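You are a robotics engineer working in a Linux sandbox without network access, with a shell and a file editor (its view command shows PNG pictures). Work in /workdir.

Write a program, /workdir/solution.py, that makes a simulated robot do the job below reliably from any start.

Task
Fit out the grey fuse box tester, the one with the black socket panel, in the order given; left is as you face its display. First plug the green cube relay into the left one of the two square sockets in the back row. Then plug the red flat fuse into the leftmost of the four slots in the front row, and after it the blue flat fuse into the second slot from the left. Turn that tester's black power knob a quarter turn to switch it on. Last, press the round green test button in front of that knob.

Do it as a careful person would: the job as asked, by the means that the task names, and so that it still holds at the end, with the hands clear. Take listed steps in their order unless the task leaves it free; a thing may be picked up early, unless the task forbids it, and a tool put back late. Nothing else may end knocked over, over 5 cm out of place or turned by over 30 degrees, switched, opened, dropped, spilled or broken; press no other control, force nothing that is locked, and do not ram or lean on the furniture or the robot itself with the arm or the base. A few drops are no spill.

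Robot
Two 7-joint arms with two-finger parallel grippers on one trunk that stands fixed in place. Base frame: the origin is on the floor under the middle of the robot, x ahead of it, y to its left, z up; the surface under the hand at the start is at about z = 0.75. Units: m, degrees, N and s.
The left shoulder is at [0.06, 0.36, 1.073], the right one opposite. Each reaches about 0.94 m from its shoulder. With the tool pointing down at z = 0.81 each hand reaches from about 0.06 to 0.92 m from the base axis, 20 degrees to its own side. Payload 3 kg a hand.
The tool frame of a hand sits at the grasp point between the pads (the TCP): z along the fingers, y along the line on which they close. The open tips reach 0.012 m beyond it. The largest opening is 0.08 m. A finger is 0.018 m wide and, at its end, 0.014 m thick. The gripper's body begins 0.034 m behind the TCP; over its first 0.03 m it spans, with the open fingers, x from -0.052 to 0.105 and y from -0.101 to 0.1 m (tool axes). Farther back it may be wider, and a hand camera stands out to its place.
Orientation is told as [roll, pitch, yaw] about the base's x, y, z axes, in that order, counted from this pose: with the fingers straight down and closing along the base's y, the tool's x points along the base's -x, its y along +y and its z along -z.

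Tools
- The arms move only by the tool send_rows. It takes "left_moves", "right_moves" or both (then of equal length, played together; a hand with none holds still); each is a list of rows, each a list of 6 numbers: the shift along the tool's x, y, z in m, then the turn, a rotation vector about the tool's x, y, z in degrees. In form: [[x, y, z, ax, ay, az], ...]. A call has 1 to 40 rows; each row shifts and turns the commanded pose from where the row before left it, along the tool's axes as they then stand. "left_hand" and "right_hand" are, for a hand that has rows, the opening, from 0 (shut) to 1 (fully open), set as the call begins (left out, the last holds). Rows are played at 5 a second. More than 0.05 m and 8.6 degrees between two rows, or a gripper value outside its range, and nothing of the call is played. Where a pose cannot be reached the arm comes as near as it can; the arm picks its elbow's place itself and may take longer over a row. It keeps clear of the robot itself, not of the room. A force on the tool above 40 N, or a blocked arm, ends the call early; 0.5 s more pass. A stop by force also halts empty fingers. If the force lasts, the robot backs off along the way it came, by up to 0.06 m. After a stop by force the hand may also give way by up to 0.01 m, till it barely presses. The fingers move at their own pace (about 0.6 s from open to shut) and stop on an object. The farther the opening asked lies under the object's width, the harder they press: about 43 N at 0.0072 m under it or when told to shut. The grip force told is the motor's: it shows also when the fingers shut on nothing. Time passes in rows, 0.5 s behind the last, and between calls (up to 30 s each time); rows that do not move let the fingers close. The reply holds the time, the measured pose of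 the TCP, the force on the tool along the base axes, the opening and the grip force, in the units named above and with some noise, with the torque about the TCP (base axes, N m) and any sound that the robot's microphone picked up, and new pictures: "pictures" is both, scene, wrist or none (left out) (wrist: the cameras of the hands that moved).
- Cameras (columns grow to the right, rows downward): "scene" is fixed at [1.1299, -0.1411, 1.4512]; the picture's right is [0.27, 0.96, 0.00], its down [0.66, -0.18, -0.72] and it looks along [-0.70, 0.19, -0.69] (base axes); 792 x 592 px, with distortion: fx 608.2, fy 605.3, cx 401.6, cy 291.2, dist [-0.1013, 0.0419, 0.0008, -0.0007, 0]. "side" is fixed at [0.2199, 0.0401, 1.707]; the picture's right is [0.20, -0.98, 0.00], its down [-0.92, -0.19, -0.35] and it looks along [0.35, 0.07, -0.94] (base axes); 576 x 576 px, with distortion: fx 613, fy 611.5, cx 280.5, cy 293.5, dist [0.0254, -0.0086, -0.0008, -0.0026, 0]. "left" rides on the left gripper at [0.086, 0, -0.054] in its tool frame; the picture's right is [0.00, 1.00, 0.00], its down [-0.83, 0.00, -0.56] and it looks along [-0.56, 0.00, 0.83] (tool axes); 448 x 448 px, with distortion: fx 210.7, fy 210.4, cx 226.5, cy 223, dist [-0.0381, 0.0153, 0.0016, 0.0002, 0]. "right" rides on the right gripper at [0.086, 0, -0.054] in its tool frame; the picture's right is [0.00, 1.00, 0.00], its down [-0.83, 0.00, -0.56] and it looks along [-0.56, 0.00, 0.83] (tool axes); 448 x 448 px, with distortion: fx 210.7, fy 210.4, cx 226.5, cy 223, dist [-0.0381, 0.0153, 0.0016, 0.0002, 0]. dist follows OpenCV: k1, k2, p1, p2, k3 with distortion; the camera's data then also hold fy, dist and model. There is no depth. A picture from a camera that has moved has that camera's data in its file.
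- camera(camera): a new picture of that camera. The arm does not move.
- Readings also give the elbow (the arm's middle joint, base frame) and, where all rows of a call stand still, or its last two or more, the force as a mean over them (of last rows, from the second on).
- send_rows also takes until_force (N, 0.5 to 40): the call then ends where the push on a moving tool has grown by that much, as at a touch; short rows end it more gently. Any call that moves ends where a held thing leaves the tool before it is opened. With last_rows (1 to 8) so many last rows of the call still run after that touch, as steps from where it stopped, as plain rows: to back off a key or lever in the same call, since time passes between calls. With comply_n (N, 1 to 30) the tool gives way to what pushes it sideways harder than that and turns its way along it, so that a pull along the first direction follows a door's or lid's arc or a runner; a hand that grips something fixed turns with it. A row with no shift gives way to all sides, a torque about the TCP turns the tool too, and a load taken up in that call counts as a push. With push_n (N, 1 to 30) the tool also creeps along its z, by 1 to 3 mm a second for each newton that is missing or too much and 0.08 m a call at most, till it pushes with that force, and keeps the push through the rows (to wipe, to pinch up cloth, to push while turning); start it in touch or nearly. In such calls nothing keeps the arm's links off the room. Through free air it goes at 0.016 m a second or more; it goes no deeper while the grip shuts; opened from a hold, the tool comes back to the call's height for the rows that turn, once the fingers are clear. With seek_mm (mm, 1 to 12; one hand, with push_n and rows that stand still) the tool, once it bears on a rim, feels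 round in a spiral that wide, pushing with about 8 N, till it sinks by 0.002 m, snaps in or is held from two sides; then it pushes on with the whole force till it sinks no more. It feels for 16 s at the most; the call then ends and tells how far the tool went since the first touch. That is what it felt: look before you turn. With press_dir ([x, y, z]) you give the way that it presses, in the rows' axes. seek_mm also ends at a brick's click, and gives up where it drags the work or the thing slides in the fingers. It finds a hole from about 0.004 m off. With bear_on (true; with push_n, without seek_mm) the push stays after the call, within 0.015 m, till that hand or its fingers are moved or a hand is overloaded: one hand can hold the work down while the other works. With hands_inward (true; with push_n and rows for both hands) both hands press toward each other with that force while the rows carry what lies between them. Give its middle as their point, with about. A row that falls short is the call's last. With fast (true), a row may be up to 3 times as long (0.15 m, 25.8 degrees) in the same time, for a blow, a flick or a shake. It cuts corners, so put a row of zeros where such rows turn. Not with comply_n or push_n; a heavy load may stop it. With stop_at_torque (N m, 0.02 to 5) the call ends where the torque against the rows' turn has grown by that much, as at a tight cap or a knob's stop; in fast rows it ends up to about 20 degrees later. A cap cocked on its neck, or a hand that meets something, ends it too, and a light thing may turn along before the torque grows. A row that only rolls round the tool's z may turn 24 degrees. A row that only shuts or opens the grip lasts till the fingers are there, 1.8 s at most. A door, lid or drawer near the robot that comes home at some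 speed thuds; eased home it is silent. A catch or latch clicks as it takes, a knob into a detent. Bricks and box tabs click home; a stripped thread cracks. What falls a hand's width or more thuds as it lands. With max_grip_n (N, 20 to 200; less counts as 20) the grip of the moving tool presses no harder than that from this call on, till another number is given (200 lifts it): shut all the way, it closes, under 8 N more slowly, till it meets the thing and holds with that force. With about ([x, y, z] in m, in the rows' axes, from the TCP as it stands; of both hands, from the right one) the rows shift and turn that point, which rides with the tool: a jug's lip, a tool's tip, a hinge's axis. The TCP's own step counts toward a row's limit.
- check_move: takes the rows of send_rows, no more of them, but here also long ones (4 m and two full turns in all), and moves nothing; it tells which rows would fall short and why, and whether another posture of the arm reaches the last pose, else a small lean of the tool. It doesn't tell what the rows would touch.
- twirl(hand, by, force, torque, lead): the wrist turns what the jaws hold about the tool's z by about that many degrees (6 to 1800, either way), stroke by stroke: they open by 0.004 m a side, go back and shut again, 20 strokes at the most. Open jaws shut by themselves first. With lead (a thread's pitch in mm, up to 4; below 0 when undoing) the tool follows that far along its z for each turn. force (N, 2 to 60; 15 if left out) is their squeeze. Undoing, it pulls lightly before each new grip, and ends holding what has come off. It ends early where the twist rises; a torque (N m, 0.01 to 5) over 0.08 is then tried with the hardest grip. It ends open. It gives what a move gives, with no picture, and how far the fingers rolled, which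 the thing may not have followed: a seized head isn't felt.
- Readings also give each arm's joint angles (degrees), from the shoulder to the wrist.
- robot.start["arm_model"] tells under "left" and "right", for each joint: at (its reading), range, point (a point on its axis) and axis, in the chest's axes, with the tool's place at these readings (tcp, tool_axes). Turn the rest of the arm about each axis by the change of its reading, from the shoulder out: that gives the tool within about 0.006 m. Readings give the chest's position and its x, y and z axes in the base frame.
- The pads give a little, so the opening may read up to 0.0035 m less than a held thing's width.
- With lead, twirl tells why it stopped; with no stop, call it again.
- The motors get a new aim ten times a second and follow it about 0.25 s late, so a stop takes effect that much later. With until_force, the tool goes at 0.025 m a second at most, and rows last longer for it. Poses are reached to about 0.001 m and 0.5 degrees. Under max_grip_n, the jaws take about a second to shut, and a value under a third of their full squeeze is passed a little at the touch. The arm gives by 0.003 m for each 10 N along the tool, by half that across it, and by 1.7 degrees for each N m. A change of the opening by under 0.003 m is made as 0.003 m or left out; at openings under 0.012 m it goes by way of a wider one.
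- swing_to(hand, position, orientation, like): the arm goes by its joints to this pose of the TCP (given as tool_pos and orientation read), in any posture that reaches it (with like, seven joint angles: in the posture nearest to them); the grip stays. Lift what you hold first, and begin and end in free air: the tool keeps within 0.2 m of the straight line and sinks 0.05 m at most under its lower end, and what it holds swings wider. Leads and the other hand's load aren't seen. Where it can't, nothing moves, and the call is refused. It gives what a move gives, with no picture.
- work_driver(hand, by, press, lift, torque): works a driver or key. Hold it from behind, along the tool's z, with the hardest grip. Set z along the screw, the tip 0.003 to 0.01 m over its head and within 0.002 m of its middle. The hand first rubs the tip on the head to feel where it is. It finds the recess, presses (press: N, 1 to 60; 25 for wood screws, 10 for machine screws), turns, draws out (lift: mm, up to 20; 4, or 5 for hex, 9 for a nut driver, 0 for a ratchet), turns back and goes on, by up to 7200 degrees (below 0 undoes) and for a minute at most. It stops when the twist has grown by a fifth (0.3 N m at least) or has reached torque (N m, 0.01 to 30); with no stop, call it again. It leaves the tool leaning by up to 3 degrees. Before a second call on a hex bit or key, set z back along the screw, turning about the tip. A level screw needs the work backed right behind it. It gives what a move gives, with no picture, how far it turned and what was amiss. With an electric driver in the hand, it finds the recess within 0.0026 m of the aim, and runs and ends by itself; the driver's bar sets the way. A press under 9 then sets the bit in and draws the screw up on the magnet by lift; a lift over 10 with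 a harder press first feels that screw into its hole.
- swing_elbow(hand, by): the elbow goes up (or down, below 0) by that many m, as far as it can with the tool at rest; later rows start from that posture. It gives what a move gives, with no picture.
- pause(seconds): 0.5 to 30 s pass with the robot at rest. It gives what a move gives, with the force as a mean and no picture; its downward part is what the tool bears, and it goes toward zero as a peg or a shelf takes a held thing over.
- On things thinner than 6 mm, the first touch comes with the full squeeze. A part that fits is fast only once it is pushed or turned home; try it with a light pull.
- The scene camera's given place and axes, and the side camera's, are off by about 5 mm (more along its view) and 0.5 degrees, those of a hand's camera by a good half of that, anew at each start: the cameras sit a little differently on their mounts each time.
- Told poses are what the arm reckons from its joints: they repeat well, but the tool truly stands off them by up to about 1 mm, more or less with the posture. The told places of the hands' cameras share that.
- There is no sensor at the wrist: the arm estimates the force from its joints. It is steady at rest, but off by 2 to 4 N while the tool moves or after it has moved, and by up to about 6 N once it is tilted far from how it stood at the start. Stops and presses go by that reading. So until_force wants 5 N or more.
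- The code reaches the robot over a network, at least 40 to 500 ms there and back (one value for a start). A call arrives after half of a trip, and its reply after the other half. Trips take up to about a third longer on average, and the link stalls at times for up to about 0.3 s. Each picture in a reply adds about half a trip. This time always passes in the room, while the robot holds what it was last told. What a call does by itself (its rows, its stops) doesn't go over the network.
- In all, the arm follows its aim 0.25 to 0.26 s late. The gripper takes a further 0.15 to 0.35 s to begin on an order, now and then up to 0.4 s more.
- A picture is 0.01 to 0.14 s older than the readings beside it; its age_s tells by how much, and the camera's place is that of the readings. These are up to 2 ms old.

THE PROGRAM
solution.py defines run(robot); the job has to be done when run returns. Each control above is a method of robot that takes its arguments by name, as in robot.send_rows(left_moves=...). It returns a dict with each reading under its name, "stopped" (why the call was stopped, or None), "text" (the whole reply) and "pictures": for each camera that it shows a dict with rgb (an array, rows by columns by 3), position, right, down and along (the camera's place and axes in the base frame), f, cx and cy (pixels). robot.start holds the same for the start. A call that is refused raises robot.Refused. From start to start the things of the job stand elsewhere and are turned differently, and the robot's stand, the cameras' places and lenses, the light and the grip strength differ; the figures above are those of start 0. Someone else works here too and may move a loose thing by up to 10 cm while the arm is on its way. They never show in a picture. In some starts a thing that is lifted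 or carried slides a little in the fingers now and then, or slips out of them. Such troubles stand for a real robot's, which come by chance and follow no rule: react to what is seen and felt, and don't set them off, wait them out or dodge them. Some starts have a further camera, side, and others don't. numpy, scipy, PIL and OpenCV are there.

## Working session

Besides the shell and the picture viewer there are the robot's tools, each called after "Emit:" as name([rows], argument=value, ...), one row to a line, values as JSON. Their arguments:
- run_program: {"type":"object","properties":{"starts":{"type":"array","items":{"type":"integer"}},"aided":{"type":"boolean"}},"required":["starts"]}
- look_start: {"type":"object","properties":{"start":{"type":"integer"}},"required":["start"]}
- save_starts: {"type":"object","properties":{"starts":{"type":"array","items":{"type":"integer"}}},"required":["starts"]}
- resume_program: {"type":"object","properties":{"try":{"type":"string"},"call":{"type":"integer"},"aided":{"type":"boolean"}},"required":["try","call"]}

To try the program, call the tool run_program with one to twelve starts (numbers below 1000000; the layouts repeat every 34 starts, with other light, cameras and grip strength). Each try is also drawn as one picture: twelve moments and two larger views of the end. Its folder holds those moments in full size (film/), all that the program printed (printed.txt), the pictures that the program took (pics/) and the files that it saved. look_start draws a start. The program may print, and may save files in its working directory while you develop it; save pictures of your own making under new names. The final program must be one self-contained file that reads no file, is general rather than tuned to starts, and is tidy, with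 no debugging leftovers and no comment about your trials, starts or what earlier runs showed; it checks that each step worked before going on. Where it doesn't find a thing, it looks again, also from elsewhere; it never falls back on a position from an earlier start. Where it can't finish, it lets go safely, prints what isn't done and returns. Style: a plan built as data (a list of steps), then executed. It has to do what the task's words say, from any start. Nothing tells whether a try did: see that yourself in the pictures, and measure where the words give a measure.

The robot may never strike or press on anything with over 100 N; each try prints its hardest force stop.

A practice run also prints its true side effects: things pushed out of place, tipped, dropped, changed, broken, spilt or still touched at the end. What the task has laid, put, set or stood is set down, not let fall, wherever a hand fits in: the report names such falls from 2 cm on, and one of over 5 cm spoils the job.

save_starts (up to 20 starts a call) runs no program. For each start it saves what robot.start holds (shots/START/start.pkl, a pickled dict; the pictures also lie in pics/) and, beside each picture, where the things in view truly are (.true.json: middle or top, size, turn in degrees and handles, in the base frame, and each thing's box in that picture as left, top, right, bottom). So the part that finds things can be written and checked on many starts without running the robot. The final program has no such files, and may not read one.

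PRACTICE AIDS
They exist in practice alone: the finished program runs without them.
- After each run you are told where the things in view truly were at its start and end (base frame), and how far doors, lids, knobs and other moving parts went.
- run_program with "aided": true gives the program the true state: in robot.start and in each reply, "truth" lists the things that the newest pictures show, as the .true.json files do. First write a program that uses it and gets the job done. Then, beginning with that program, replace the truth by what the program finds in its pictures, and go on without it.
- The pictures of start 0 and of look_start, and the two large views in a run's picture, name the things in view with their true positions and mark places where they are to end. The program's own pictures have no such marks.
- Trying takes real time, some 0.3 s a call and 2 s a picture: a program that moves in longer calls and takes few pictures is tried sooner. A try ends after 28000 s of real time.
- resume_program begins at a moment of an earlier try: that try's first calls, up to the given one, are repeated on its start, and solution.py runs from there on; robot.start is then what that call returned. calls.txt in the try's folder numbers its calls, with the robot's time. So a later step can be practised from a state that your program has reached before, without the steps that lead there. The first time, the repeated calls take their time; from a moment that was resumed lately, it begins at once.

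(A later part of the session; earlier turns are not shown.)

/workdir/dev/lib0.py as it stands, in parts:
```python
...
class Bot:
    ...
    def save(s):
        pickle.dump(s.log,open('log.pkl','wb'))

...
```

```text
truly, at the start (base frame, m): cube relay middle [0.61, 0.137, 0.768], turned -86.0 degrees; fuse box tester horn relay socket top [0.772, 0.01, 0.79], turned -90.0 degrees; flat-pin fuse middle [0.5, -0.017, 0.754], turned -180.0 degrees; fuse box tester ten-amp slot top [0.695, 0.038, 0.79], turned -90.0 degrees; flat-pin fuse middle [0.5, -0.137, 0.754], turned -180.0 degrees; fuse box tester fifteen-amp slot top [0.695, -0.017, 0.79], turned -90.0 degrees; fuse box tester power switch middle [0.79, -0.215, 0.793], turned to 0.0 degrees (shut 0.0, open 90.0); fuse box tester test button middle [0.695, -0.215, 0.786], slid to -0.0 (shut 0.0, open 0.005); fuse box tester ten-amp contact middle [0.695, 0.038, 0.791], slid to -0.0 (shut 0.0, open 0.002); fuse box tester fifteen-amp contact middle [0.695, -0.017, 0.791], slid to -0.0 (shut 0.0, open 0.002); fuse box tester thirty-amp contact middle [0.695, -0.127, 0.791], slid to -0.0 (shut 0.0, open 0.002); fuse box tester twenty-amp contact middle [0.695, -0.072, 0.791], slid to -0.0 (shut 0.0, open 0.002); flat-pin fuse middle [0.755, -0.336, 0.754], turned -74.0 degrees; wire bundle middle [0.67, -0.48, 0.758], turned 179.0 degrees; flat-pin fuse middle [0.755, -0.398, 0.754], turned -103.0 degrees; continuity tester test button middle [0.695, 0.485, 0.791], slid to -0.0 (shut 0.0, open 0.005)
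truly, at the end (base frame, m): cube relay middle [0.771, 0.01, 0.808], turned -90.0 degrees; fuse box tester horn relay socket top [0.772, 0.01, 0.79], turned -90.0 degrees; flat-pin fuse middle [0.697, 0.039, 0.807], turned -90.0 degrees; fuse box tester ten-amp slot top [0.695, 0.038, 0.79], turned -90.0 degrees; flat-pin fuse middle [0.697, -0.017, 0.807], turned -91.0 degrees; fuse box tester fifteen-amp slot top [0.695, -0.017, 0.79], turned -90.0 degrees; fuse box tester power switch middle [0.79, -0.215, 0.793], turned to 90.0 degrees (shut 0.0, open 90.0); fuse box tester test button middle [0.695, -0.215, 0.786], slid to -0.0 (shut 0.0, open 0.005); continuity tester test button middle [0.695, 0.485, 0.791], slid to -0.0 (shut 0.0, open 0.005); taping machine winding ring middle [0.56, -0.751, 0.834], turned to -0.0 degrees (shut 0.0, open 360.0); wire bundle middle [0.67, -0.48, 0.758], turned 179.0 degrees; wire bundle middle [0.67, -0.53, 0.758], turned -179.0 degrees; taping machine hood middle [0.561, -0.801, 0.873], turned to -0.0 degrees (shut 0.0, open 85.0); continuity tester probe clamp middle [0.752, 0.665, 0.885], turned to 80.0 degrees (shut 0.0, open 80.0); wire bundle middle [0.67, -0.58, 0.758], turned -179.0 degrees; taping machine carriage middle [0.616, -0.751, 0.825], slid to 0.0 (shut 0.0, open 0.098)
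truly, parts that move: fuse box tester power switch turns from 0 (shut) to 90 (open) degrees: 0 at the start, 0 to 90 on the way, 90 at the end; fuse box tester test button slides from 0 (shut) to 5 (open) mm: -0 at the start, -0 to 5 on the way, -0 at the end; fuse box tester ten-amp contact slides from 0 (shut) to 2 (open) mm: -0 at the start, -0 to 2 on the way, 2 at the end; fuse box tester fifteen-amp contact slides from 0 (shut) to 2 (open) mm: -0 at the start, -0 to 2 on the way, 2 at the end; fuse box tester thirty-amp contact slides from 0 (shut) to 2 (open) mm: -0 at the start, -0 to -0 on the way, -0 at the end; fuse box tester twenty-amp contact slides from 0 (shut) to 2 (open) mm: -0 at the start, -0 to -0 on the way, -0 at the end; continuity tester test button slides from 0 (shut) to 5 (open) mm: -0 at the start, -0 to -0 on the way, -0 at the end; taping machine winding ring turns from 0 (shut) to 360 (open) degrees: -0 at the start, -0 to -0 on the way, -0 at the end
done: find the tester
plug in the green relay: the green relay is no longer where it was
done: plug in the green relay
done: plug in the red fuse
done: plug in the blue fuse
done: turn the power knob
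done: press the test button
done: take the hands away

start 5431: the program ran to its end; ended at 262 s after 193 calls; force stops 0; side effects: none; picture: runs/030_start5431/film.png
truly, at the start (base frame, m): cube relay middle [0.414, 0.209, 0.768], turned 28.0 degrees; fuse box tester horn relay socket top [0.672, 0.11, 0.79], turned -90.0 degrees; flat-pin fuse middle [0.4, 0.083, 0.754], turned -180.0 degrees; fuse box tester ten-amp slot top [0.595, 0.138, 0.79], turned -90.0 degrees; flat-pin fuse middle [0.4, -0.037, 0.754], turned -180.0 degrees; fuse box tester fifteen-amp slot top [0.595, 0.083, 0.79], turned -90.0 degrees; fuse box tester power switch middle [0.69, -0.115, 0.793], turned to 0.0 degrees (shut 0.0, open 90.0); fuse box tester test button middle [0.595, -0.115, 0.786], slid to -0.0 (shut 0.0, open 0.005); flat-pin fuse middle [0.655, -0.236, 0.754], turned -74.0 degrees; flat-pin fuse middle [0.655, -0.298, 0.754], turned -103.0 degrees; fuse box tester ten-amp contact middle [0.595, 0.138, 0.791], slid to -0.0 (shut 0.0, open 0.002); flat-pin fuse middle [0.705, -0.251, 0.754], turned -106.0 degrees; flat-pin fuse middle [0.704, -0.288, 0.754], turned -76.0 degrees; wire bundle middle [0.57, -0.38, 0.758], turned 179.0 degrees; cube relay middle [0.801, -0.241, 0.768], turned -179.0 degrees; fuse box tester fifteen-amp contact middle [0.595, 0.083, 0.791], slid to -0.0 (shut 0.0, open 0.002)
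truly, at the end (base frame, m): cube relay middle [0.672, 0.11, 0.808], turned 1.0 degrees; fuse box tester horn relay socket top [0.672, 0.11, 0.79], turned -90.0 degrees; flat-pin fuse middle [0.597, 0.138, 0.807], turned -90.0 degrees; fuse box tester ten-amp slot top [0.595, 0.138, 0.79], turned -90.0 degrees; flat-pin fuse middle [0.597, 0.083, 0.807], turned -90.0 degrees; fuse box tester fifteen-amp slot top [0.595, 0.083, 0.79], turned -90.0 degrees; fuse box tester power switch middle [0.69, -0.115, 0.793], turned to 90.0 degrees (shut 0.0, open 90.0); fuse box tester test button middle [0.595, -0.115, 0.786], slid to -0.0 (shut 0.0, open 0.005); taping machine winding ring middle [0.46, -0.651, 0.834], turned to -0.0 degrees (shut 0.0, open 360.0); taping machine hood middle [0.461, -0.701, 0.873], turned to -0.0 degrees (shut 0.0, open 85.0); taping machine carriage middle [0.516, -0.651, 0.825], slid to 0.0 (shut 0.0, open 0.098); continuity tester test button middle [0.595, 0.585, 0.791], slid to -0.0 (shut 0.0, open 0.005); wire bundle middle [0.57, -0.48, 0.758], turned -179.0 degrees; wire bundle middle [0.57, -0.43, 0.758], turned -179.0 degrees; wire bundle middle [0.57, -0.38, 0.758], turned 179.0 degrees; continuity tester power switch middle [0.69, 0.585, 0.798], turned to 0.0 degrees (shut 0.0, open 90.0)
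truly, parts that move: fuse box tester power switch turns from 0 (shut) to 90 (open) degrees: 0 at the start, 0 to 90 on the way, 90 at the end; fuse box tester test button slides from 0 (shut) to 5 (open) mm: -0 at the start, -0 to 5 on the way, -0 at the end; fuse box tester ten-amp contact slides from 0 (shut) to 2 (open) mm: -0 at the start, -0 to 2 on the way, 2 at the end; fuse box tester fifteen-amp contact slides from 0 (shut) to 2 (open) mm: -0 at the start, -0 to 2 on the way, 2 at the end; taping machine winding ring turns from 0 (shut) to 360 (open) degrees: -0 at the start, -0 to -0 on the way, -0 at the end; taping machine hood turns from 0 (shut) to 85 (open) degrees: -0 at the start, -0 to -0 on the way, -0 at the end; taping machine carriage slides from 0 (shut) to 98 (open) mm: 0 at the start, 0 to 0 on the way, 0 at the end; fuse box tester twenty-amp contact slides from 0 (shut) to 2 (open) mm: -0 at the start, -0 to -0 on the way, -0 at the end
done: find the tester
done: plug in the green relay
done: plug in the red fuse
done: plug in the blue fuse
done: turn the power knob
done: press the test button
done: take the hands away

start 5534: the program ran to its end; ended at 272 s after 197 calls; force stops 0; side effects: none; picture: runs/030_start5534/film.png
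truly, at the start (base frame, m): cube relay middle [0.512, 0.248, 0.768], turned 31.0 degrees; fuse box tester horn relay socket top [0.722, 0.11, 0.79], turned -90.0 degrees; flat-pin fuse middle [0.45, 0.083, 0.754], turned 180.0 degrees; fuse box tester ten-amp slot top [0.645, 0.138, 0.79], turned -90.0 degrees; flat-pin fuse middle [0.45, -0.037, 0.754], turned 180.0 degrees; fuse box tester fifteen-amp slot top [0.645, 0.083, 0.79], turned -90.0 degrees; fuse box tester power switch middle [0.74, -0.115, 0.793], turned to 0.0 degrees (shut 0.0, open 90.0); fuse box tester test button middle [0.645, -0.115, 0.786], slid to -0.0 (shut 0.0, open 0.005); flat-pin fuse middle [0.705, -0.236, 0.754], turned -74.0 degrees; flat-pin fuse middle [0.704, -0.298, 0.754], turned -104.0 degrees; wire bundle middle [0.62, -0.38, 0.758], turned 179.0 degrees; continuity tester test button middle [0.645, 0.585, 0.791], slid to -0.0 (shut 0.0, open 0.005); flat-pin fuse middle [0.755, -0.252, 0.754], turned -106.0 degrees; flat-pin fuse middle [0.754, -0.288, 0.754], turned -76.0 degrees; continuity tester power switch middle [0.74, 0.585, 0.798], turned to 0.0 degrees (shut 0.0, open 90.0); wire bundle middle [0.62, -0.43, 0.758], turned -179.0 degrees
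truly, at the end (base frame, m): cube relay middle [0.721, 0.11, 0.808], turned 0.0 degrees; fuse box tester horn relay socket top [0.722, 0.11, 0.79], turned -90.0 degrees; flat-pin fuse middle [0.647, 0.138, 0.807], turned -90.0 degrees; fuse box tester ten-amp slot top [0.645, 0.138, 0.79], turned -90.0 degrees; flat-pin fuse middle [0.647, 0.083, 0.807], turned -90.0 degrees; fuse box tester fifteen-amp slot top [0.645, 0.083, 0.79], turned -90.0 degrees; fuse box tester power switch middle [0.74, -0.115, 0.793], turned to 90.0 degrees (shut 0.0, open 90.0); fuse box tester test button middle [0.645, -0.115, 0.786], slid to -0.0 (shut 0.0, open 0.005); taping machine winding ring middle [0.51, -0.651, 0.834], turned to -0.0 degrees (shut 0.0, open 360.0); taping machine hood middle [0.511, -0.701, 0.873], turned to -0.0 degrees (shut 0.0, open 85.0); taping machine carriage middle [0.566, -0.651, 0.825], slid to 0.0 (shut 0.0, open 0.098); wire bundle middle [0.62, -0.48, 0.758], turned -179.0 degrees; continuity tester test button middle [0.645, 0.585, 0.791], slid to -0.0 (shut 0.0, open 0.005); wire bundle middle [0.62, -0.43, 0.758], turned -179.0 degrees; wire bundle middle [0.62, -0.38, 0.758], turned 179.0 degrees; continuity tester power switch middle [0.74, 0.585, 0.798], turned to 0.0 degrees (shut 0.0, open 90.0)
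truly, parts that move: fuse box tester power switch turns from 0 (shut) to 90 (open) degrees: 0 at the start, 0 to 90 on the way, 90 at the end; fuse box tester test button slides from 0 (shut) to 5 (open) mm: -0 at the start, -0 to 5 on the way, -0 at the end; continuity tester test button slides from 0 (shut) to 5 (open) mm: -0 at the start, -0 to -0 on the way, -0 at the end; continuity tester power switch turns from 0 (shut) to 90 (open) degrees: 0 at the start, 0 to 0 on the way, 0 at the end; taping machine winding ring turns from 0 (shut) to 360 (open) degrees: -0 at the start, -0 to -0 on the way, -0 at the end; taping machine hood turns from 0 (shut) to 85 (open) degrees: -0 at the start, -0 to -0 on the way, -0 at the end; taping machine carriage slides from 0 (shut) to 98 (open) mm: 0 at the start, 0 to 0 on the way, 0 at the end; fuse box tester fifteen-amp contact slides from 0 (shut) to 2 (open) mm: -0 at the start, -0 to 2 on the way, 2 at the end
done: find the tester
done: plug in the green relay
done: plug in the red fuse
done: plug in the blue fuse
done: turn the power knob
done: press the test button
done: take the hands away

start 5637: the program ran to its end; ended at 300 s after 217 calls; force stops 0; side effects: none; picture: runs/030_start5637/film.png
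truly, at the start (base frame, m): cube relay middle [0.577, 0.209, 0.768], turned 158.0 degrees; fuse box tester horn relay socket top [0.772, 0.06, 0.79], turned -90.0 degrees; flat-pin fuse middle [0.5, 0.033, 0.754], turned 180.0 degrees; fuse box tester ten-amp slot top [0.695, 0.088, 0.79], turned -90.0 degrees; flat-pin fuse middle [0.5, -0.087, 0.754], turned 180.0 degrees; fuse box tester fifteen-amp slot top [0.695, 0.033, 0.79], turned -90.0 degrees; fuse box tester power switch middle [0.79, -0.165, 0.793], turned to 0.0 degrees (shut 0.0, open 90.0); fuse box tester test button middle [0.695, -0.165, 0.786], slid to -0.0 (shut 0.0, open 0.005); fuse box tester twenty-amp contact middle [0.695, -0.022, 0.791], slid to -0.0 (shut 0.0, open 0.002); wire bundle middle [0.67, -0.43, 0.758], turned 179.0 degrees; flat-pin fuse middle [0.754, -0.348, 0.754], turned -104.0 degrees; flat-pin fuse middle [0.755, -0.286, 0.754], turned -74.0 degrees; wire bundle middle [0.67, -0.48, 0.758], turned -179.0 degrees; fuse box tester thirty-amp contact middle [0.695, -0.077, 0.791], slid to -0.0 (shut 0.0, open 0.002); flat-pin fuse middle [0.804, -0.338, 0.754], turned -76.0 degrees; flat-pin fuse middle [0.805, -0.302, 0.754], turned -106.0 degrees
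truly, at the end (base frame, m): cube relay middle [0.772, 0.06, 0.808], turned 180.0 degrees; fuse box tester horn relay socket top [0.772, 0.06, 0.79], turned -90.0 degrees; flat-pin fuse middle [0.696, 0.088, 0.807], turned -90.0 degrees; fuse box tester ten-amp slot top [0.695, 0.088, 0.79], turned -90.0 degrees; flat-pin fuse middle [0.697, 0.033, 0.807], turned -90.0 degrees; fuse box tester fifteen-amp slot top [0.695, 0.033, 0.79], turned -90.0 degrees; fuse box tester power switch middle [0.79, -0.165, 0.793], turned to 90.0 degrees (shut 0.0, open 90.0); fuse box tester test button middle [0.695, -0.165, 0.786], slid to -0.0 (shut 0.0, open 0.005); taping machine winding ring middle [0.56, -0.701, 0.834], turned to -0.0 degrees (shut 0.0, open 360.0); taping machine hood middle [0.561, -0.751, 0.873], turned to -0.0 degrees (shut 0.0, open 85.0); taping machine carriage middle [0.616, -0.701, 0.825], slid to 0.0 (shut 0.0, open 0.098); continuity tester test button middle [0.695, 0.535, 0.791], slid to -0.0 (shut 0.0, open 0.005); wire bundle middle [0.67, -0.48, 0.758], turned -179.0 degrees; wire bundle middle [0.67, -0.43, 0.758], turned 179.0 degrees; wire bundle middle [0.67, -0.53, 0.758], turned -179.0 degrees
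truly, parts that move: fuse box tester power switch turns from 0 (shut) to 90 (open) degrees: 0 at the start, 0 to 90 on the way, 90 at the end; fuse box tester test button slides from 0 (shut) to 5 (open) mm: -0 at the start, -0 to 5 on the way, -0 at the end; fuse box tester twenty-amp contact slides from 0 (shut) to 2 (open) mm: -0 at the start, -0 to -0 on the way, -0 at the end; fuse box tester thirty-amp contact slides from 0 (shut) to 2 (open) mm: -0 at the start, -0 to -0 on the way, -0 at the end; taping machine winding ring turns from 0 (shut) to 360 (open) degrees: -0 at the start, -0 to -0 on the way, -0 at the end; taping machine hood turns from 0 (shut) to 85 (open) degrees: -0 at the start, -0 to -0 on the way, -0 at the end; taping machine carriage slides from 0 (shut) to 98 (open) mm: 0 at the start, 0 to 0 on the way, 0 at the end; fuse box tester fifteen-amp contact slides from 0 (shut) to 2 (open) mm: -0 at the start, -0 to 2 on the way, 2 at the end
done: find the tester
done: plug in the green relay
done: plug in the red fuse
done: plug in the blue fuse
done: turn the power knob
done: press the test button
done: take the hands away

start 5740: the program ran to its end; ended at 296 s after 194 calls; force stops 0; side effects: none; picture: runs/030_start5740/film.png
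truly, at the start (base frame, m): cube relay middle [0.463, 0.155, 0.768], turned 5.0 degrees; fuse box tester horn relay socket top [0.672, 0.01, 0.79], turned -90.0 degrees; flat-pin fuse middle [0.4, -0.017, 0.754], turned -180.0 degrees; fuse box tester ten-amp slot top [0.595, 0.038, 0.79], turned -90.0 degrees; flat-pin fuse middle [0.4, -0.137, 0.754], turned -180.0 degrees; fuse box tester fifteen-amp slot top [0.595, -0.017, 0.79], turned -90.0 degrees; fuse box tester power switch middle [0.69, -0.215, 0.793], turned to 0.0 degrees (shut 0.0, open 90.0); fuse box tester test button middle [0.595, -0.215, 0.786], slid to -0.0 (shut 0.0, open 0.005); flat-pin fuse middle [0.655, -0.336, 0.754], turned -74.0 degrees; flat-pin fuse middle [0.655, -0.398, 0.754], turned -103.0 degrees; flat-pin fuse middle [0.705, -0.351, 0.754], turned -106.0 degrees; wire bundle middle [0.57, -0.48, 0.758], turned 179.0 degrees; flat-pin fuse middle [0.704, -0.388, 0.754], turned -76.0 degrees
truly, at the end (base frame, m): cube relay middle [0.673, 0.01, 0.808], turned 0.0 degrees; fuse box tester horn relay socket top [0.672, 0.01, 0.79], turned -90.0 degrees; flat-pin fuse middle [0.597, 0.038, 0.807], turned -90.0 degrees; fuse box tester ten-amp slot top [0.595, 0.038, 0.79], turned -90.0 degrees; flat-pin fuse middle [0.597, -0.017, 0.807], turned -90.0 degrees; fuse box tester fifteen-amp slot top [0.595, -0.017, 0.79], turned -90.0 degrees; fuse box tester power switch middle [0.69, -0.215, 0.793], turned to 90.0 degrees (shut 0.0, open 90.0); fuse box tester test button middle [0.595, -0.215, 0.786], slid to -0.0 (shut 0.0, open 0.005); continuity tester test button middle [0.595, 0.485, 0.791], slid to -0.0 (shut 0.0, open 0.005); continuity tester probe clamp middle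 [0.652, 0.665, 0.885], turned to 80.0 degrees (shut 0.0, open 80.0); wire bundle middle [0.57, -0.48, 0.758], turned 179.0 degrees; wire bundle middle [0.57, -0.53, 0.758], turned -179.0 degrees; wire bundle middle [0.57, -0.58, 0.758], turned -179.0 degrees; continuity tester power switch middle [0.69, 0.485, 0.798], turned to 0.0 degrees (shut 0.0, open 90.0); taping machine winding ring middle [0.46, -0.751, 0.834], turned to -0.0 degrees (shut 0.0, open 360.0); taping machine carriage middle [0.516, -0.751, 0.825], slid to 0.0 (shut 0.0, open 0.098)
truly, parts that move: fuse box tester power switch turns from 0 (shut) to 90 (open) degrees: 0 at the start, 0 to 90 on the way, 90 at the end; fuse box tester test button slides from 0 (shut) to 5 (open) mm: -0 at the start, -0 to 5 on the way, -0 at the end; taping machine hood turns from 0 (shut) to 85 (open) degrees: -0 at the start, -0 to -0 on the way, -0 at the end; fuse box tester fifteen-amp contact slides from 0 (shut) to 2 (open) mm: -0 at the start, -0 to 2 on the way, 2 at the end; fuse box tester twenty-amp contact slides from 0 (shut) to 2 (open) mm: -0 at the start, -0 to -0 on the way, -0 at the end; fuse box tester ten-amp contact slides from 0 (shut) to 2 (open) mm: -0 at the start, -0 to 2 on the way, 2 at the end; fuse box tester thirty-amp contact slides from 0 (shut) to 2 (open) mm: -0 at the start, -0 to -0 on the way, -0 at the end; continuity tester test button slides from 0 (shut) to 5 (open) mm: -0 at the start, -0 to -0 on the way, -0 at the end
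done: find the tester
done: plug in the green relay
done: plug in the red fuse
done: plug in the blue fuse
done: turn the power knob
done: press the test button
done: take the hands away

start 5843: the program ran to its end; ended at 268 s after 195 calls; force stops 0; side effects: none; picture: runs/030_start5843/film.png
truly, at the start (base frame, m): cube relay middle [0.664, 0.203, 0.768], turned -72.0 degrees; fuse box tester horn relay socket top [0.722, 0.01, 0.79], turned -90.0 degrees; flat-pin fuse middle [0.45, -0.017, 0.754], turned 180.0 degrees; fuse box tester ten-amp slot top [0.645, 0.038, 0.79], turned -90.0 degrees; flat-pin fuse middle [0.45, -0.137, 0.754], turned 180.0 degrees; fuse box tester fifteen-amp slot top [0.645, -0.017, 0.79], turned -90.0 degrees; fuse box tester power switch middle [0.74, -0.215, 0.793], turned to 0.0 degrees (shut 0.0, open 90.0); fuse box tester test button middle [0.645, -0.215, 0.786], slid to -0.0 (shut 0.0, open 0.005); wire bundle middle [0.62, -0.48, 0.758], turned 179.0 degrees; flat-pin fuse middle [0.705, -0.336, 0.754], turned -74.0 degrees; flat-pin fuse middle [0.704, -0.398, 0.754], turned -104.0 degrees; fuse box tester thirty-amp contact middle [0.645, -0.127, 0.791], slid to -0.0 (shut 0.0, open 0.002); wire bundle middle [0.62, -0.53, 0.758], turned -179.0 degrees; flat-pin fuse middle [0.755, -0.352, 0.754], turned -106.0 degrees; flat-pin fuse middle [0.754, -0.388, 0.754], turned -76.0 degrees; wire bundle middle [0.62, -0.58, 0.758], turned -179.0 degrees
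truly, at the end (base frame, m): cube relay middle [0.722, 0.01, 0.808], turned -90.0 degrees; fuse box tester horn relay socket top [0.722, 0.01, 0.79], turned -90.0 degrees; flat-pin fuse middle [0.647, 0.038, 0.807], turned -90.0 degrees; fuse box tester ten-amp slot top [0.645, 0.038, 0.79], turned -90.0 degrees; flat-pin fuse middle [0.647, -0.017, 0.807], turned -90.0 degrees; fuse box tester fifteen-amp slot top [0.645, -0.017, 0.79], turned -90.0 degrees; fuse box tester power switch middle [0.74, -0.215, 0.793], turned to 90.0 degrees (shut 0.0, open 90.0); fuse box tester test button middle [0.645, -0.215, 0.786], slid to -0.0 (shut 0.0, open 0.005); continuity tester test button middle [0.645, 0.485, 0.791], slid to -0.0 (shut 0.0, open 0.005); wire bundle middle [0.62, -0.48, 0.758], turned 179.0 degrees; continuity tester probe clamp middle [0.702, 0.665, 0.885], turned to 80.0 degrees (shut 0.0, open 80.0); wire bundle middle [0.62, -0.53, 0.758], turned -179.0 degrees; taping machine winding ring middle [0.51, -0.751, 0.834], turned to -0.0 degrees (shut 0.0, open 360.0); wire bundle middle [0.62, -0.58, 0.758], turned -179.0 degrees; taping machine hood middle [0.511, -0.801, 0.873], turned to -0.0 degrees (shut 0.0, open 85.0); taping machine carriage middle [0.566, -0.751, 0.825], slid to 0.0 (shut 0.0, open 0.098)
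truly, parts that move: fuse box tester power switch turns from 0 (shut) to 90 (open) degrees: 0 at the start, 0 to 90 on the way, 90 at the end; fuse box tester test button slides from 0 (shut) to 5 (open) mm: -0 at the start, -0 to 5 on the way, -0 at the end; fuse box tester thirty-amp contact slides from 0 (shut) to 2 (open) mm: -0 at the start, -0 to -0 on the way, -0 at the end; taping machine winding ring turns from 0 (shut) to 360 (open) degrees: -0 at the start, -0 to -0 on the way, -0 at the end; taping machine hood turns from 0 (shut) to 85 (open) degrees: -0 at the start, -0 to -0 on the way, -0 at the end; taping machine carriage slides from 0 (shut) to 98 (open) mm: 0 at the start, 0 to 0 on the way, 0 at the end; continuity tester test button slides from 0 (shut) to 5 (open) mm: -0 at the start, -0 to -0 on the way, -0 at the end; fuse box tester fifteen-amp contact slides from 0 (shut) to 2 (open) mm: -0 at the start, -0 to 2 on the way, 2 at the end
done: find the tester
done: plug in the green relay
done: plug in the red fuse
done: plug in the blue fuse
done: turn the power knob
done: press the test button
done: take the hands away

start 5946: the program ran to its end; ended at 377 s after 210 calls; force stops 0; side effects: none; picture: runs/030_start5946/film.png
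truly, at the start (base frame, m): cube relay middle [0.658, 0.154, 0.768], turned -166.0 degrees; fuse box tester horn relay socket top [0.672, 0.06, 0.79], turned -90.0 degrees; flat-pin fuse middle [0.4, 0.033, 0.754], turned -180.0 degrees; fuse box tester ten-amp slot top [0.595, 0.088, 0.79], turned -90.0 degrees; flat-pin fuse middle [0.4, -0.087, 0.754], turned -180.0 degrees; fuse box tester fifteen-amp slot top [0.595, 0.033, 0.79], turned -90.0 degrees; fuse box tester power switch middle [0.69, -0.165, 0.793], turned to 0.0 degrees (shut 0.0, open 90.0); fuse box tester test button middle [0.595, -0.165, 0.786], slid to -0.0 (shut 0.0, open 0.005); flat-pin fuse middle [0.655, -0.286, 0.754], turned -74.0 degrees; flat-pin fuse middle [0.655, -0.348, 0.754], turned -103.0 degrees; fuse box tester twenty-amp contact middle [0.595, -0.022, 0.791], slid to -0.0 (shut 0.0, open 0.002); flat-pin fuse middle [0.705, -0.301, 0.754], turned -106.0 degrees; wire bundle middle [0.57, -0.43, 0.758], turned 179.0 degrees; flat-pin fuse middle [0.704, -0.338, 0.754], turned -76.0 degrees; fuse box tester ten-amp contact middle [0.595, 0.088, 0.791], slid to -0.0 (shut 0.0, open 0.002); fuse box tester fifteen-amp contact middle [0.595, 0.033, 0.791], slid to -0.0 (shut 0.0, open 0.002)
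truly, at the end (base frame, m): cube relay middle [0.671, 0.059, 0.808], turned -90.0 degrees; fuse box tester horn relay socket top [0.672, 0.06, 0.79], turned -90.0 degrees; flat-pin fuse middle [0.597, 0.089, 0.807], turned -90.0 degrees; fuse box tester ten-amp slot top [0.595, 0.088, 0.79], turned -90.0 degrees; flat-pin fuse middle [0.597, 0.034, 0.807], turned -90.0 degrees; fuse box tester fifteen-amp slot top [0.595, 0.033, 0.79], turned -90.0 degrees; fuse box tester power switch middle [0.69, -0.165, 0.793], turned to 90.0 degrees (shut 0.0, open 90.0); fuse box tester test button middle [0.595, -0.165, 0.786], slid to -0.0 (shut 0.0, open 0.005); continuity tester test button middle [0.595, 0.535, 0.791], slid to -0.0 (shut 0.0, open 0.005); taping machine winding ring middle [0.46, -0.701, 0.834], turned to -0.0 degrees (shut 0.0, open 360.0); taping machine hood middle [0.461, -0.751, 0.873], turned to -0.0 degrees (shut 0.0, open 85.0); wire bundle middle [0.57, -0.48, 0.758], turned -179.0 degrees; wire bundle middle [0.57, -0.43, 0.758], turned 179.0 degrees; taping machine carriage middle [0.516, -0.701, 0.825], slid to 0.0 (shut 0.0, open 0.098); wire bundle middle [0.57, -0.53, 0.758], turned -179.0 degrees; continuity tester probe clamp middle [0.652, 0.715, 0.885], turned to 80.0 degrees (shut 0.0, open 80.0)
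truly, parts that move: fuse box tester power switch turns from 0 (shut) to 90 (open) degrees: 0 at the start, 0 to 90 on the way, 90 at the end; fuse box tester test button slides from 0 (shut) to 5 (open) mm: -0 at the start, -0 to 5 on the way, -0 at the end; fuse box tester twenty-amp contact slides from 0 (shut) to 2 (open) mm: -0 at the start, -0 to -0 on the way, -0 at the end; fuse box tester ten-amp contact slides from 0 (shut) to 2 (open) mm: -0 at the start, -0 to 2 on the way, 2 at the end; fuse box tester fifteen-amp contact slides from 0 (shut) to 2 (open) mm: -0 at the start, -0 to 2 on the way, 2 at the end; taping machine winding ring turns from 0 (shut) to 360 (open) degrees: -0 at the start, -0 to -0 on the way, -0 at the end; taping machine hood turns from 0 (shut) to 85 (open) degrees: -0 at the start, -0 to -0 on the way, -0 at the end; taping machine carriage slides from 0 (shut) to 98 (open) mm: 0 at the start, 0 to 0 on the way, 0 at the end
done: find the tester
plug in the green relay: the green relay is no longer where it was
done: plug in the green relay
done: plug in the red fuse
done: plug in the blue fuse
done: turn the power knob
done: press the test button
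done: take the hands away

start 6049: the program ran to its end; ended at 354 s after 265 calls; force stops 0; side effects: none; picture: runs/030_start6049/film.png
truly, at the start (base frame, m): cube relay middle [0.59, 0.248, 0.768], turned -53.0 degrees; fuse box tester horn relay socket top [0.722, 0.11, 0.79], turned -90.0 degrees; flat-pin fuse middle [0.45, 0.083, 0.754], turned -180.0 degrees; fuse box tester ten-amp slot top [0.645, 0.138, 0.79], turned -90.0 degrees; flat-pin fuse middle [0.45, -0.037, 0.754], turned -180.0 degrees; fuse box tester fifteen-amp slot top [0.645, 0.083, 0.79], turned -90.0 degrees; fuse box tester power switch middle [0.74, -0.115, 0.793], turned to 0.0 degrees (shut 0.0, open 90.0); fuse box tester test button middle [0.645, -0.115, 0.786], slid to -0.0 (shut 0.0, open 0.005); fuse box tester ten-amp contact middle [0.645, 0.138, 0.791], slid to -0.0 (shut 0.0, open 0.002); fuse box tester fifteen-amp contact middle [0.645, 0.083, 0.791], slid to -0.0 (shut 0.0, open 0.002); fuse box tester twenty-amp contact middle [0.645, 0.028, 0.791], slid to -0.0 (shut 0.0, open 0.002); fuse box tester thirty-amp contact middle [0.645, -0.027, 0.791], slid to -0.0 (shut 0.0, open 0.002); flat-pin fuse middle [0.705, -0.236, 0.754], turned -74.0 degrees; flat-pin fuse middle [0.705, -0.298, 0.754], turned -103.0 degrees; wire bundle middle [0.62, -0.38, 0.758], turned 179.0 degrees; flat-pin fuse middle [0.755, -0.251, 0.754], turned -106.0 degrees
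truly, at the end (base frame, m): cube relay middle [0.721, 0.11, 0.808], turned -91.0 degrees; fuse box tester horn relay socket top [0.722, 0.11, 0.79], turned -90.0 degrees; flat-pin fuse middle [0.647, 0.138, 0.807], turned -90.0 degrees; fuse box tester ten-amp slot top [0.645, 0.138, 0.79], turned -90.0 degrees; flat-pin fuse middle [0.647, 0.083, 0.807], turned -90.0 degrees; fuse box tester fifteen-amp slot top [0.645, 0.083, 0.79], turned -90.0 degrees; fuse box tester power switch middle [0.74, -0.115, 0.793], turned to 90.0 degrees (shut 0.0, open 90.0); fuse box tester test button middle [0.645, -0.115, 0.786], slid to -0.0 (shut 0.0, open 0.005); taping machine winding ring middle [0.51, -0.651, 0.834], turned to -0.0 degrees (shut 0.0, open 360.0); taping machine hood middle [0.511, -0.701, 0.873], turned to -0.0 degrees (shut 0.0, open 85.0); taping machine carriage middle [0.566, -0.651, 0.825], slid to 0.0 (shut 0.0, open 0.098); wire bundle middle [0.62, -0.48, 0.758], turned -179.0 degrees; wire bundle middle [0.62, -0.43, 0.758], turned -179.0 degrees; continuity tester test button middle [0.645, 0.585, 0.791], slid to -0.0 (shut 0.0, open 0.005); wire bundle middle [0.62, -0.38, 0.758], turned 179.0 degrees; continuity tester power switch middle [0.74, 0.585, 0.798], turned to 0.0 degrees (shut 0.0, open 90.0)
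truly, parts that move: fuse box tester power switch turns from 0 (shut) to 90 (open) degrees: 0 at the start, 0 to 90 on the way, 90 at the end; fuse box tester test button slides from 0 (shut) to 5 (open) mm: -0 at the start, -0 to 5 on the way, -0 at the end; fuse box tester ten-amp contact slides from 0 (shut) to 2 (open) mm: -0 at the start, -0 to 2 on the way, 2 at the end; fuse box tester fifteen-amp contact slides from 0 (shut) to 2 (open) mm: -0 at the start, -0 to 2 on the way, 2 at the end; fuse box tester twenty-amp contact slides from 0 (shut) to 2 (open) mm: -0 at the start, -0 to -0 on the way, -0 at the end; fuse box tester thirty-amp contact slides from 0 (shut) to 2 (open) mm: -0 at the start, -0 to -0 on the way, -0 at the end; taping machine hood turns from 0 (shut) to 85 (open) degrees: -0 at the start, -0 to -0 on the way, -0 at the end; continuity tester test button slides from 0 (shut) to 5 (open) mm: -0 at the start, -0 to -0 on the way, -0 at the end
done: find the tester
plug in the green relay: the left hand was stopped: stopped in row 4 (left hand): the held thing left the tool; the commanded pose is now the measured one
done: plug in the green relay
done: plug in the red fuse
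plug in the blue fuse: the right hand was stopped: stopped in row 30 (right hand): the held thing left the tool; the commanded pose is now the measured one
done: plug in the blue fuse
done: turn the power knob
done: press the test button
done: take the hands away

start 6152: the program ran to its end; ended at 258 s after 193 calls; force stops 0; side effects: none; picture: runs/030_start6152/film.png
truly, at the start (base frame, m): cube relay middle [0.646, 0.223, 0.768], turned -125.0 degrees; fuse box tester horn relay socket top [0.672, 0.06, 0.79], turned -90.0 degrees; flat-pin fuse middle [0.4, 0.033, 0.754], turned -180.0 degrees; fuse box tester ten-amp slot top [0.595, 0.088, 0.79], turned -90.0 degrees; flat-pin fuse middle [0.4, -0.087, 0.754], turned -180.0 degrees; fuse box tester fifteen-amp slot top [0.595, 0.033, 0.79], turned -90.0 degrees; fuse box tester power switch middle [0.69, -0.165, 0.793], turned to 0.0 degrees (shut 0.0, open 90.0); fuse box tester test button middle [0.595, -0.165, 0.786], slid to -0.0 (shut 0.0, open 0.005); fuse box tester thirty-amp contact middle [0.595, -0.077, 0.791], slid to -0.0 (shut 0.0, open 0.002); flat-pin fuse middle [0.655, -0.286, 0.754], turned -74.0 degrees; flat-pin fuse middle [0.655, -0.348, 0.754], turned -103.0 degrees; fuse box tester ten-amp contact middle [0.595, 0.088, 0.791], slid to -0.0 (shut 0.0, open 0.002); wire bundle middle [0.57, -0.43, 0.758], turned 179.0 degrees; fuse box tester twenty-amp contact middle [0.595, -0.022, 0.791], slid to -0.0 (shut 0.0, open 0.002); flat-pin fuse middle [0.705, -0.301, 0.754], turned -106.0 degrees; flat-pin fuse middle [0.704, -0.338, 0.754], turned -76.0 degrees
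truly, at the end (base frame, m): cube relay middle [0.672, 0.06, 0.808], turned 180.0 degrees; fuse box tester horn relay socket top [0.672, 0.06, 0.79], turned -90.0 degrees; flat-pin fuse middle [0.597, 0.088, 0.807], turned -90.0 degrees; fuse box tester ten-amp slot top [0.595, 0.088, 0.79], turned -90.0 degrees; flat-pin fuse middle [0.597, 0.034, 0.807], turned -90.0 degrees; fuse box tester fifteen-amp slot top [0.595, 0.033, 0.79], turned -90.0 degrees; fuse box tester power switch middle [0.69, -0.165, 0.793], turned to 90.0 degrees (shut 0.0, open 90.0); fuse box tester test button middle [0.595, -0.165, 0.786], slid to -0.0 (shut 0.0, open 0.005); continuity tester test button middle [0.595, 0.535, 0.791], slid to -0.0 (shut 0.0, open 0.005); taping machine winding ring middle [0.46, -0.701, 0.834], turned to -0.0 degrees (shut 0.0, open 360.0); taping machine hood middle [0.461, -0.751, 0.873], turned to -0.0 degrees (shut 0.0, open 85.0); wire bundle middle [0.57, -0.48, 0.758], turned -179.0 degrees; wire bundle middle [0.57, -0.43, 0.758], turned 179.0 degrees; taping machine carriage middle [0.516, -0.701, 0.825], slid to 0.0 (shut 0.0, open 0.098); wire bundle middle [0.57, -0.53, 0.758], turned -179.0 degrees; continuity tester probe clamp middle [0.652, 0.715, 0.885], turned to 80.0 degrees (shut 0.0, open 80.0)
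truly, parts that move: fuse box tester power switch turns from 0 (shut) to 90 (open) degrees: 0 at the start, 0 to 90 on the way, 90 at the end; fuse box tester test button slides from 0 (shut) to 5 (open) mm: -0 at the start, -0 to 5 on the way, -0 at the end; fuse box tester thirty-amp contact slides from 0 (shut) to 2 (open) mm: -0 at the start, -0 to -0 on the way, -0 at the end; fuse box tester ten-amp contact slides from 0 (shut) to 2 (open) mm: -0 at the start, -0 to 2 on the way, 2 at the end; fuse box tester twenty-amp contact slides from 0 (shut) to 2 (open) mm: -0 at the start, -0 to -0 on the way, -0 at the end; taping machine winding ring turns from 0 (shut) to 360 (open) degrees: -0 at the start, -0 to -0 on the way, -0 at the end; taping machine hood turns from 0 (shut) to 85 (open) degrees: -0 at the start, -0 to -0 on the way, -0 at the end; taping machine carriage slides from 0 (shut) to 98 (open) mm: 0 at the start, 0 to 0 on the way, 0 at the end
done: find the tester
done: plug in the green relay
done: plug in the red fuse
done: plug in the blue fuse
done: turn the power knob
done: press the test button
done: take the hands away
```

```bash
cd /workdir && cmp solution.py runs/030_start6152/solution.py && echo same && python3 - <<'E'
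import glob
from PIL import Image, ImageDraw
runs=sorted(glob.glob('runs/030_start*'))
W=Image.new('RGB',(4*340,3*340))
for i,r in enumerate(runs):
    im=Image.open(sorted(glob.glob(r+'/pics/*_right.png'))[-1]).convert('RGB').crop((0,60,448,448)).resize((340,340))
    ImageDraw.Draw(im).text((4,4),r[-4:],fill=(255,255,0)); W.paste(im,(i%4*340,i//4*340))
W.save('final_check.png')
E
```

```text
same
```

View /workdir/final_check.png

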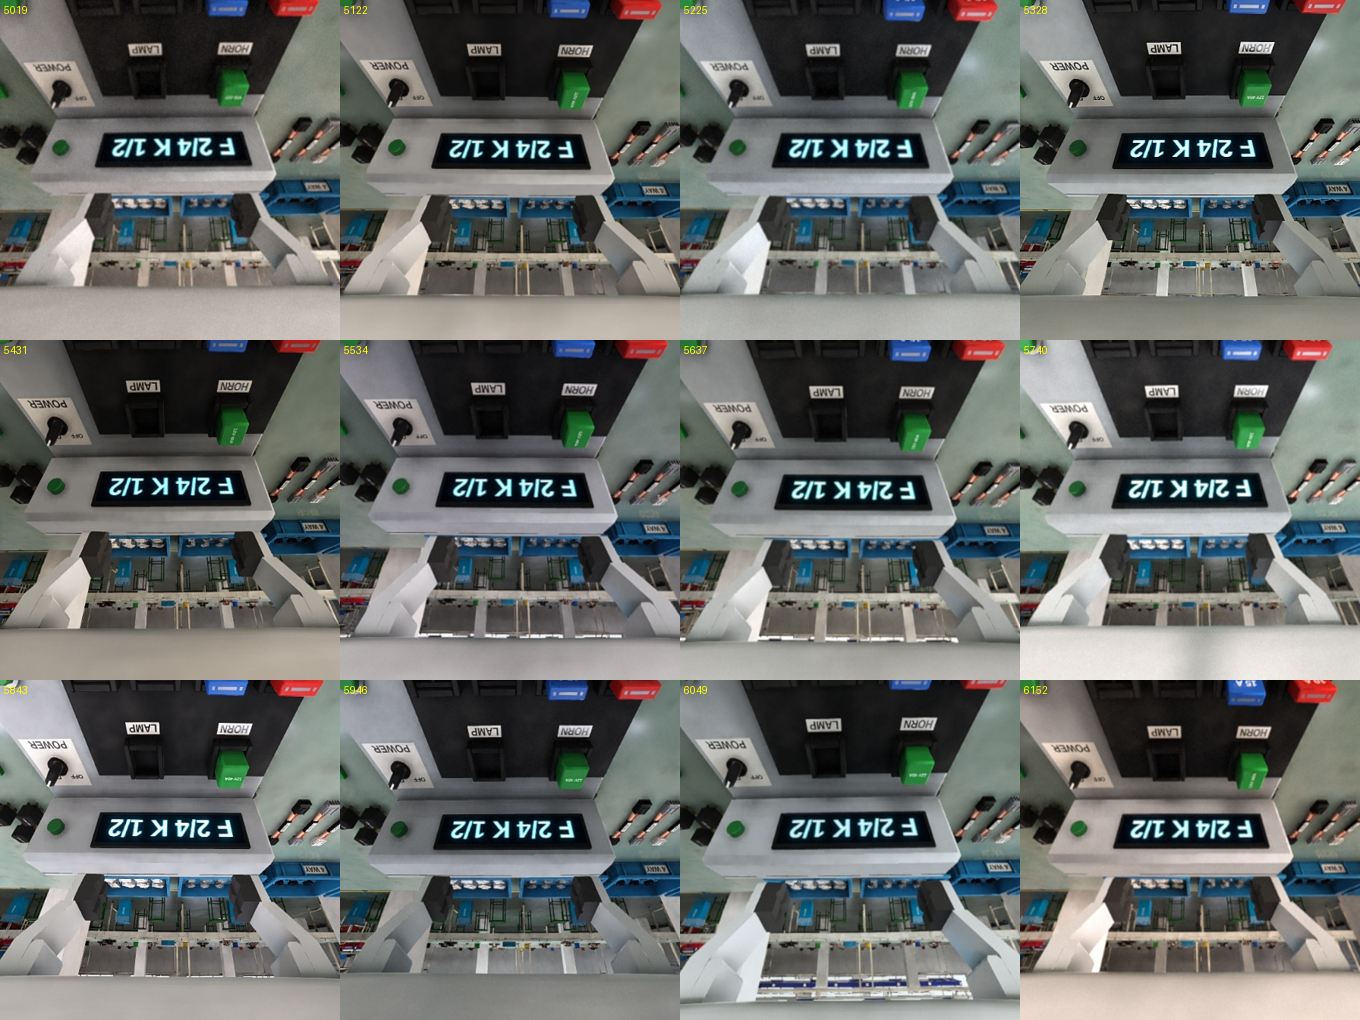

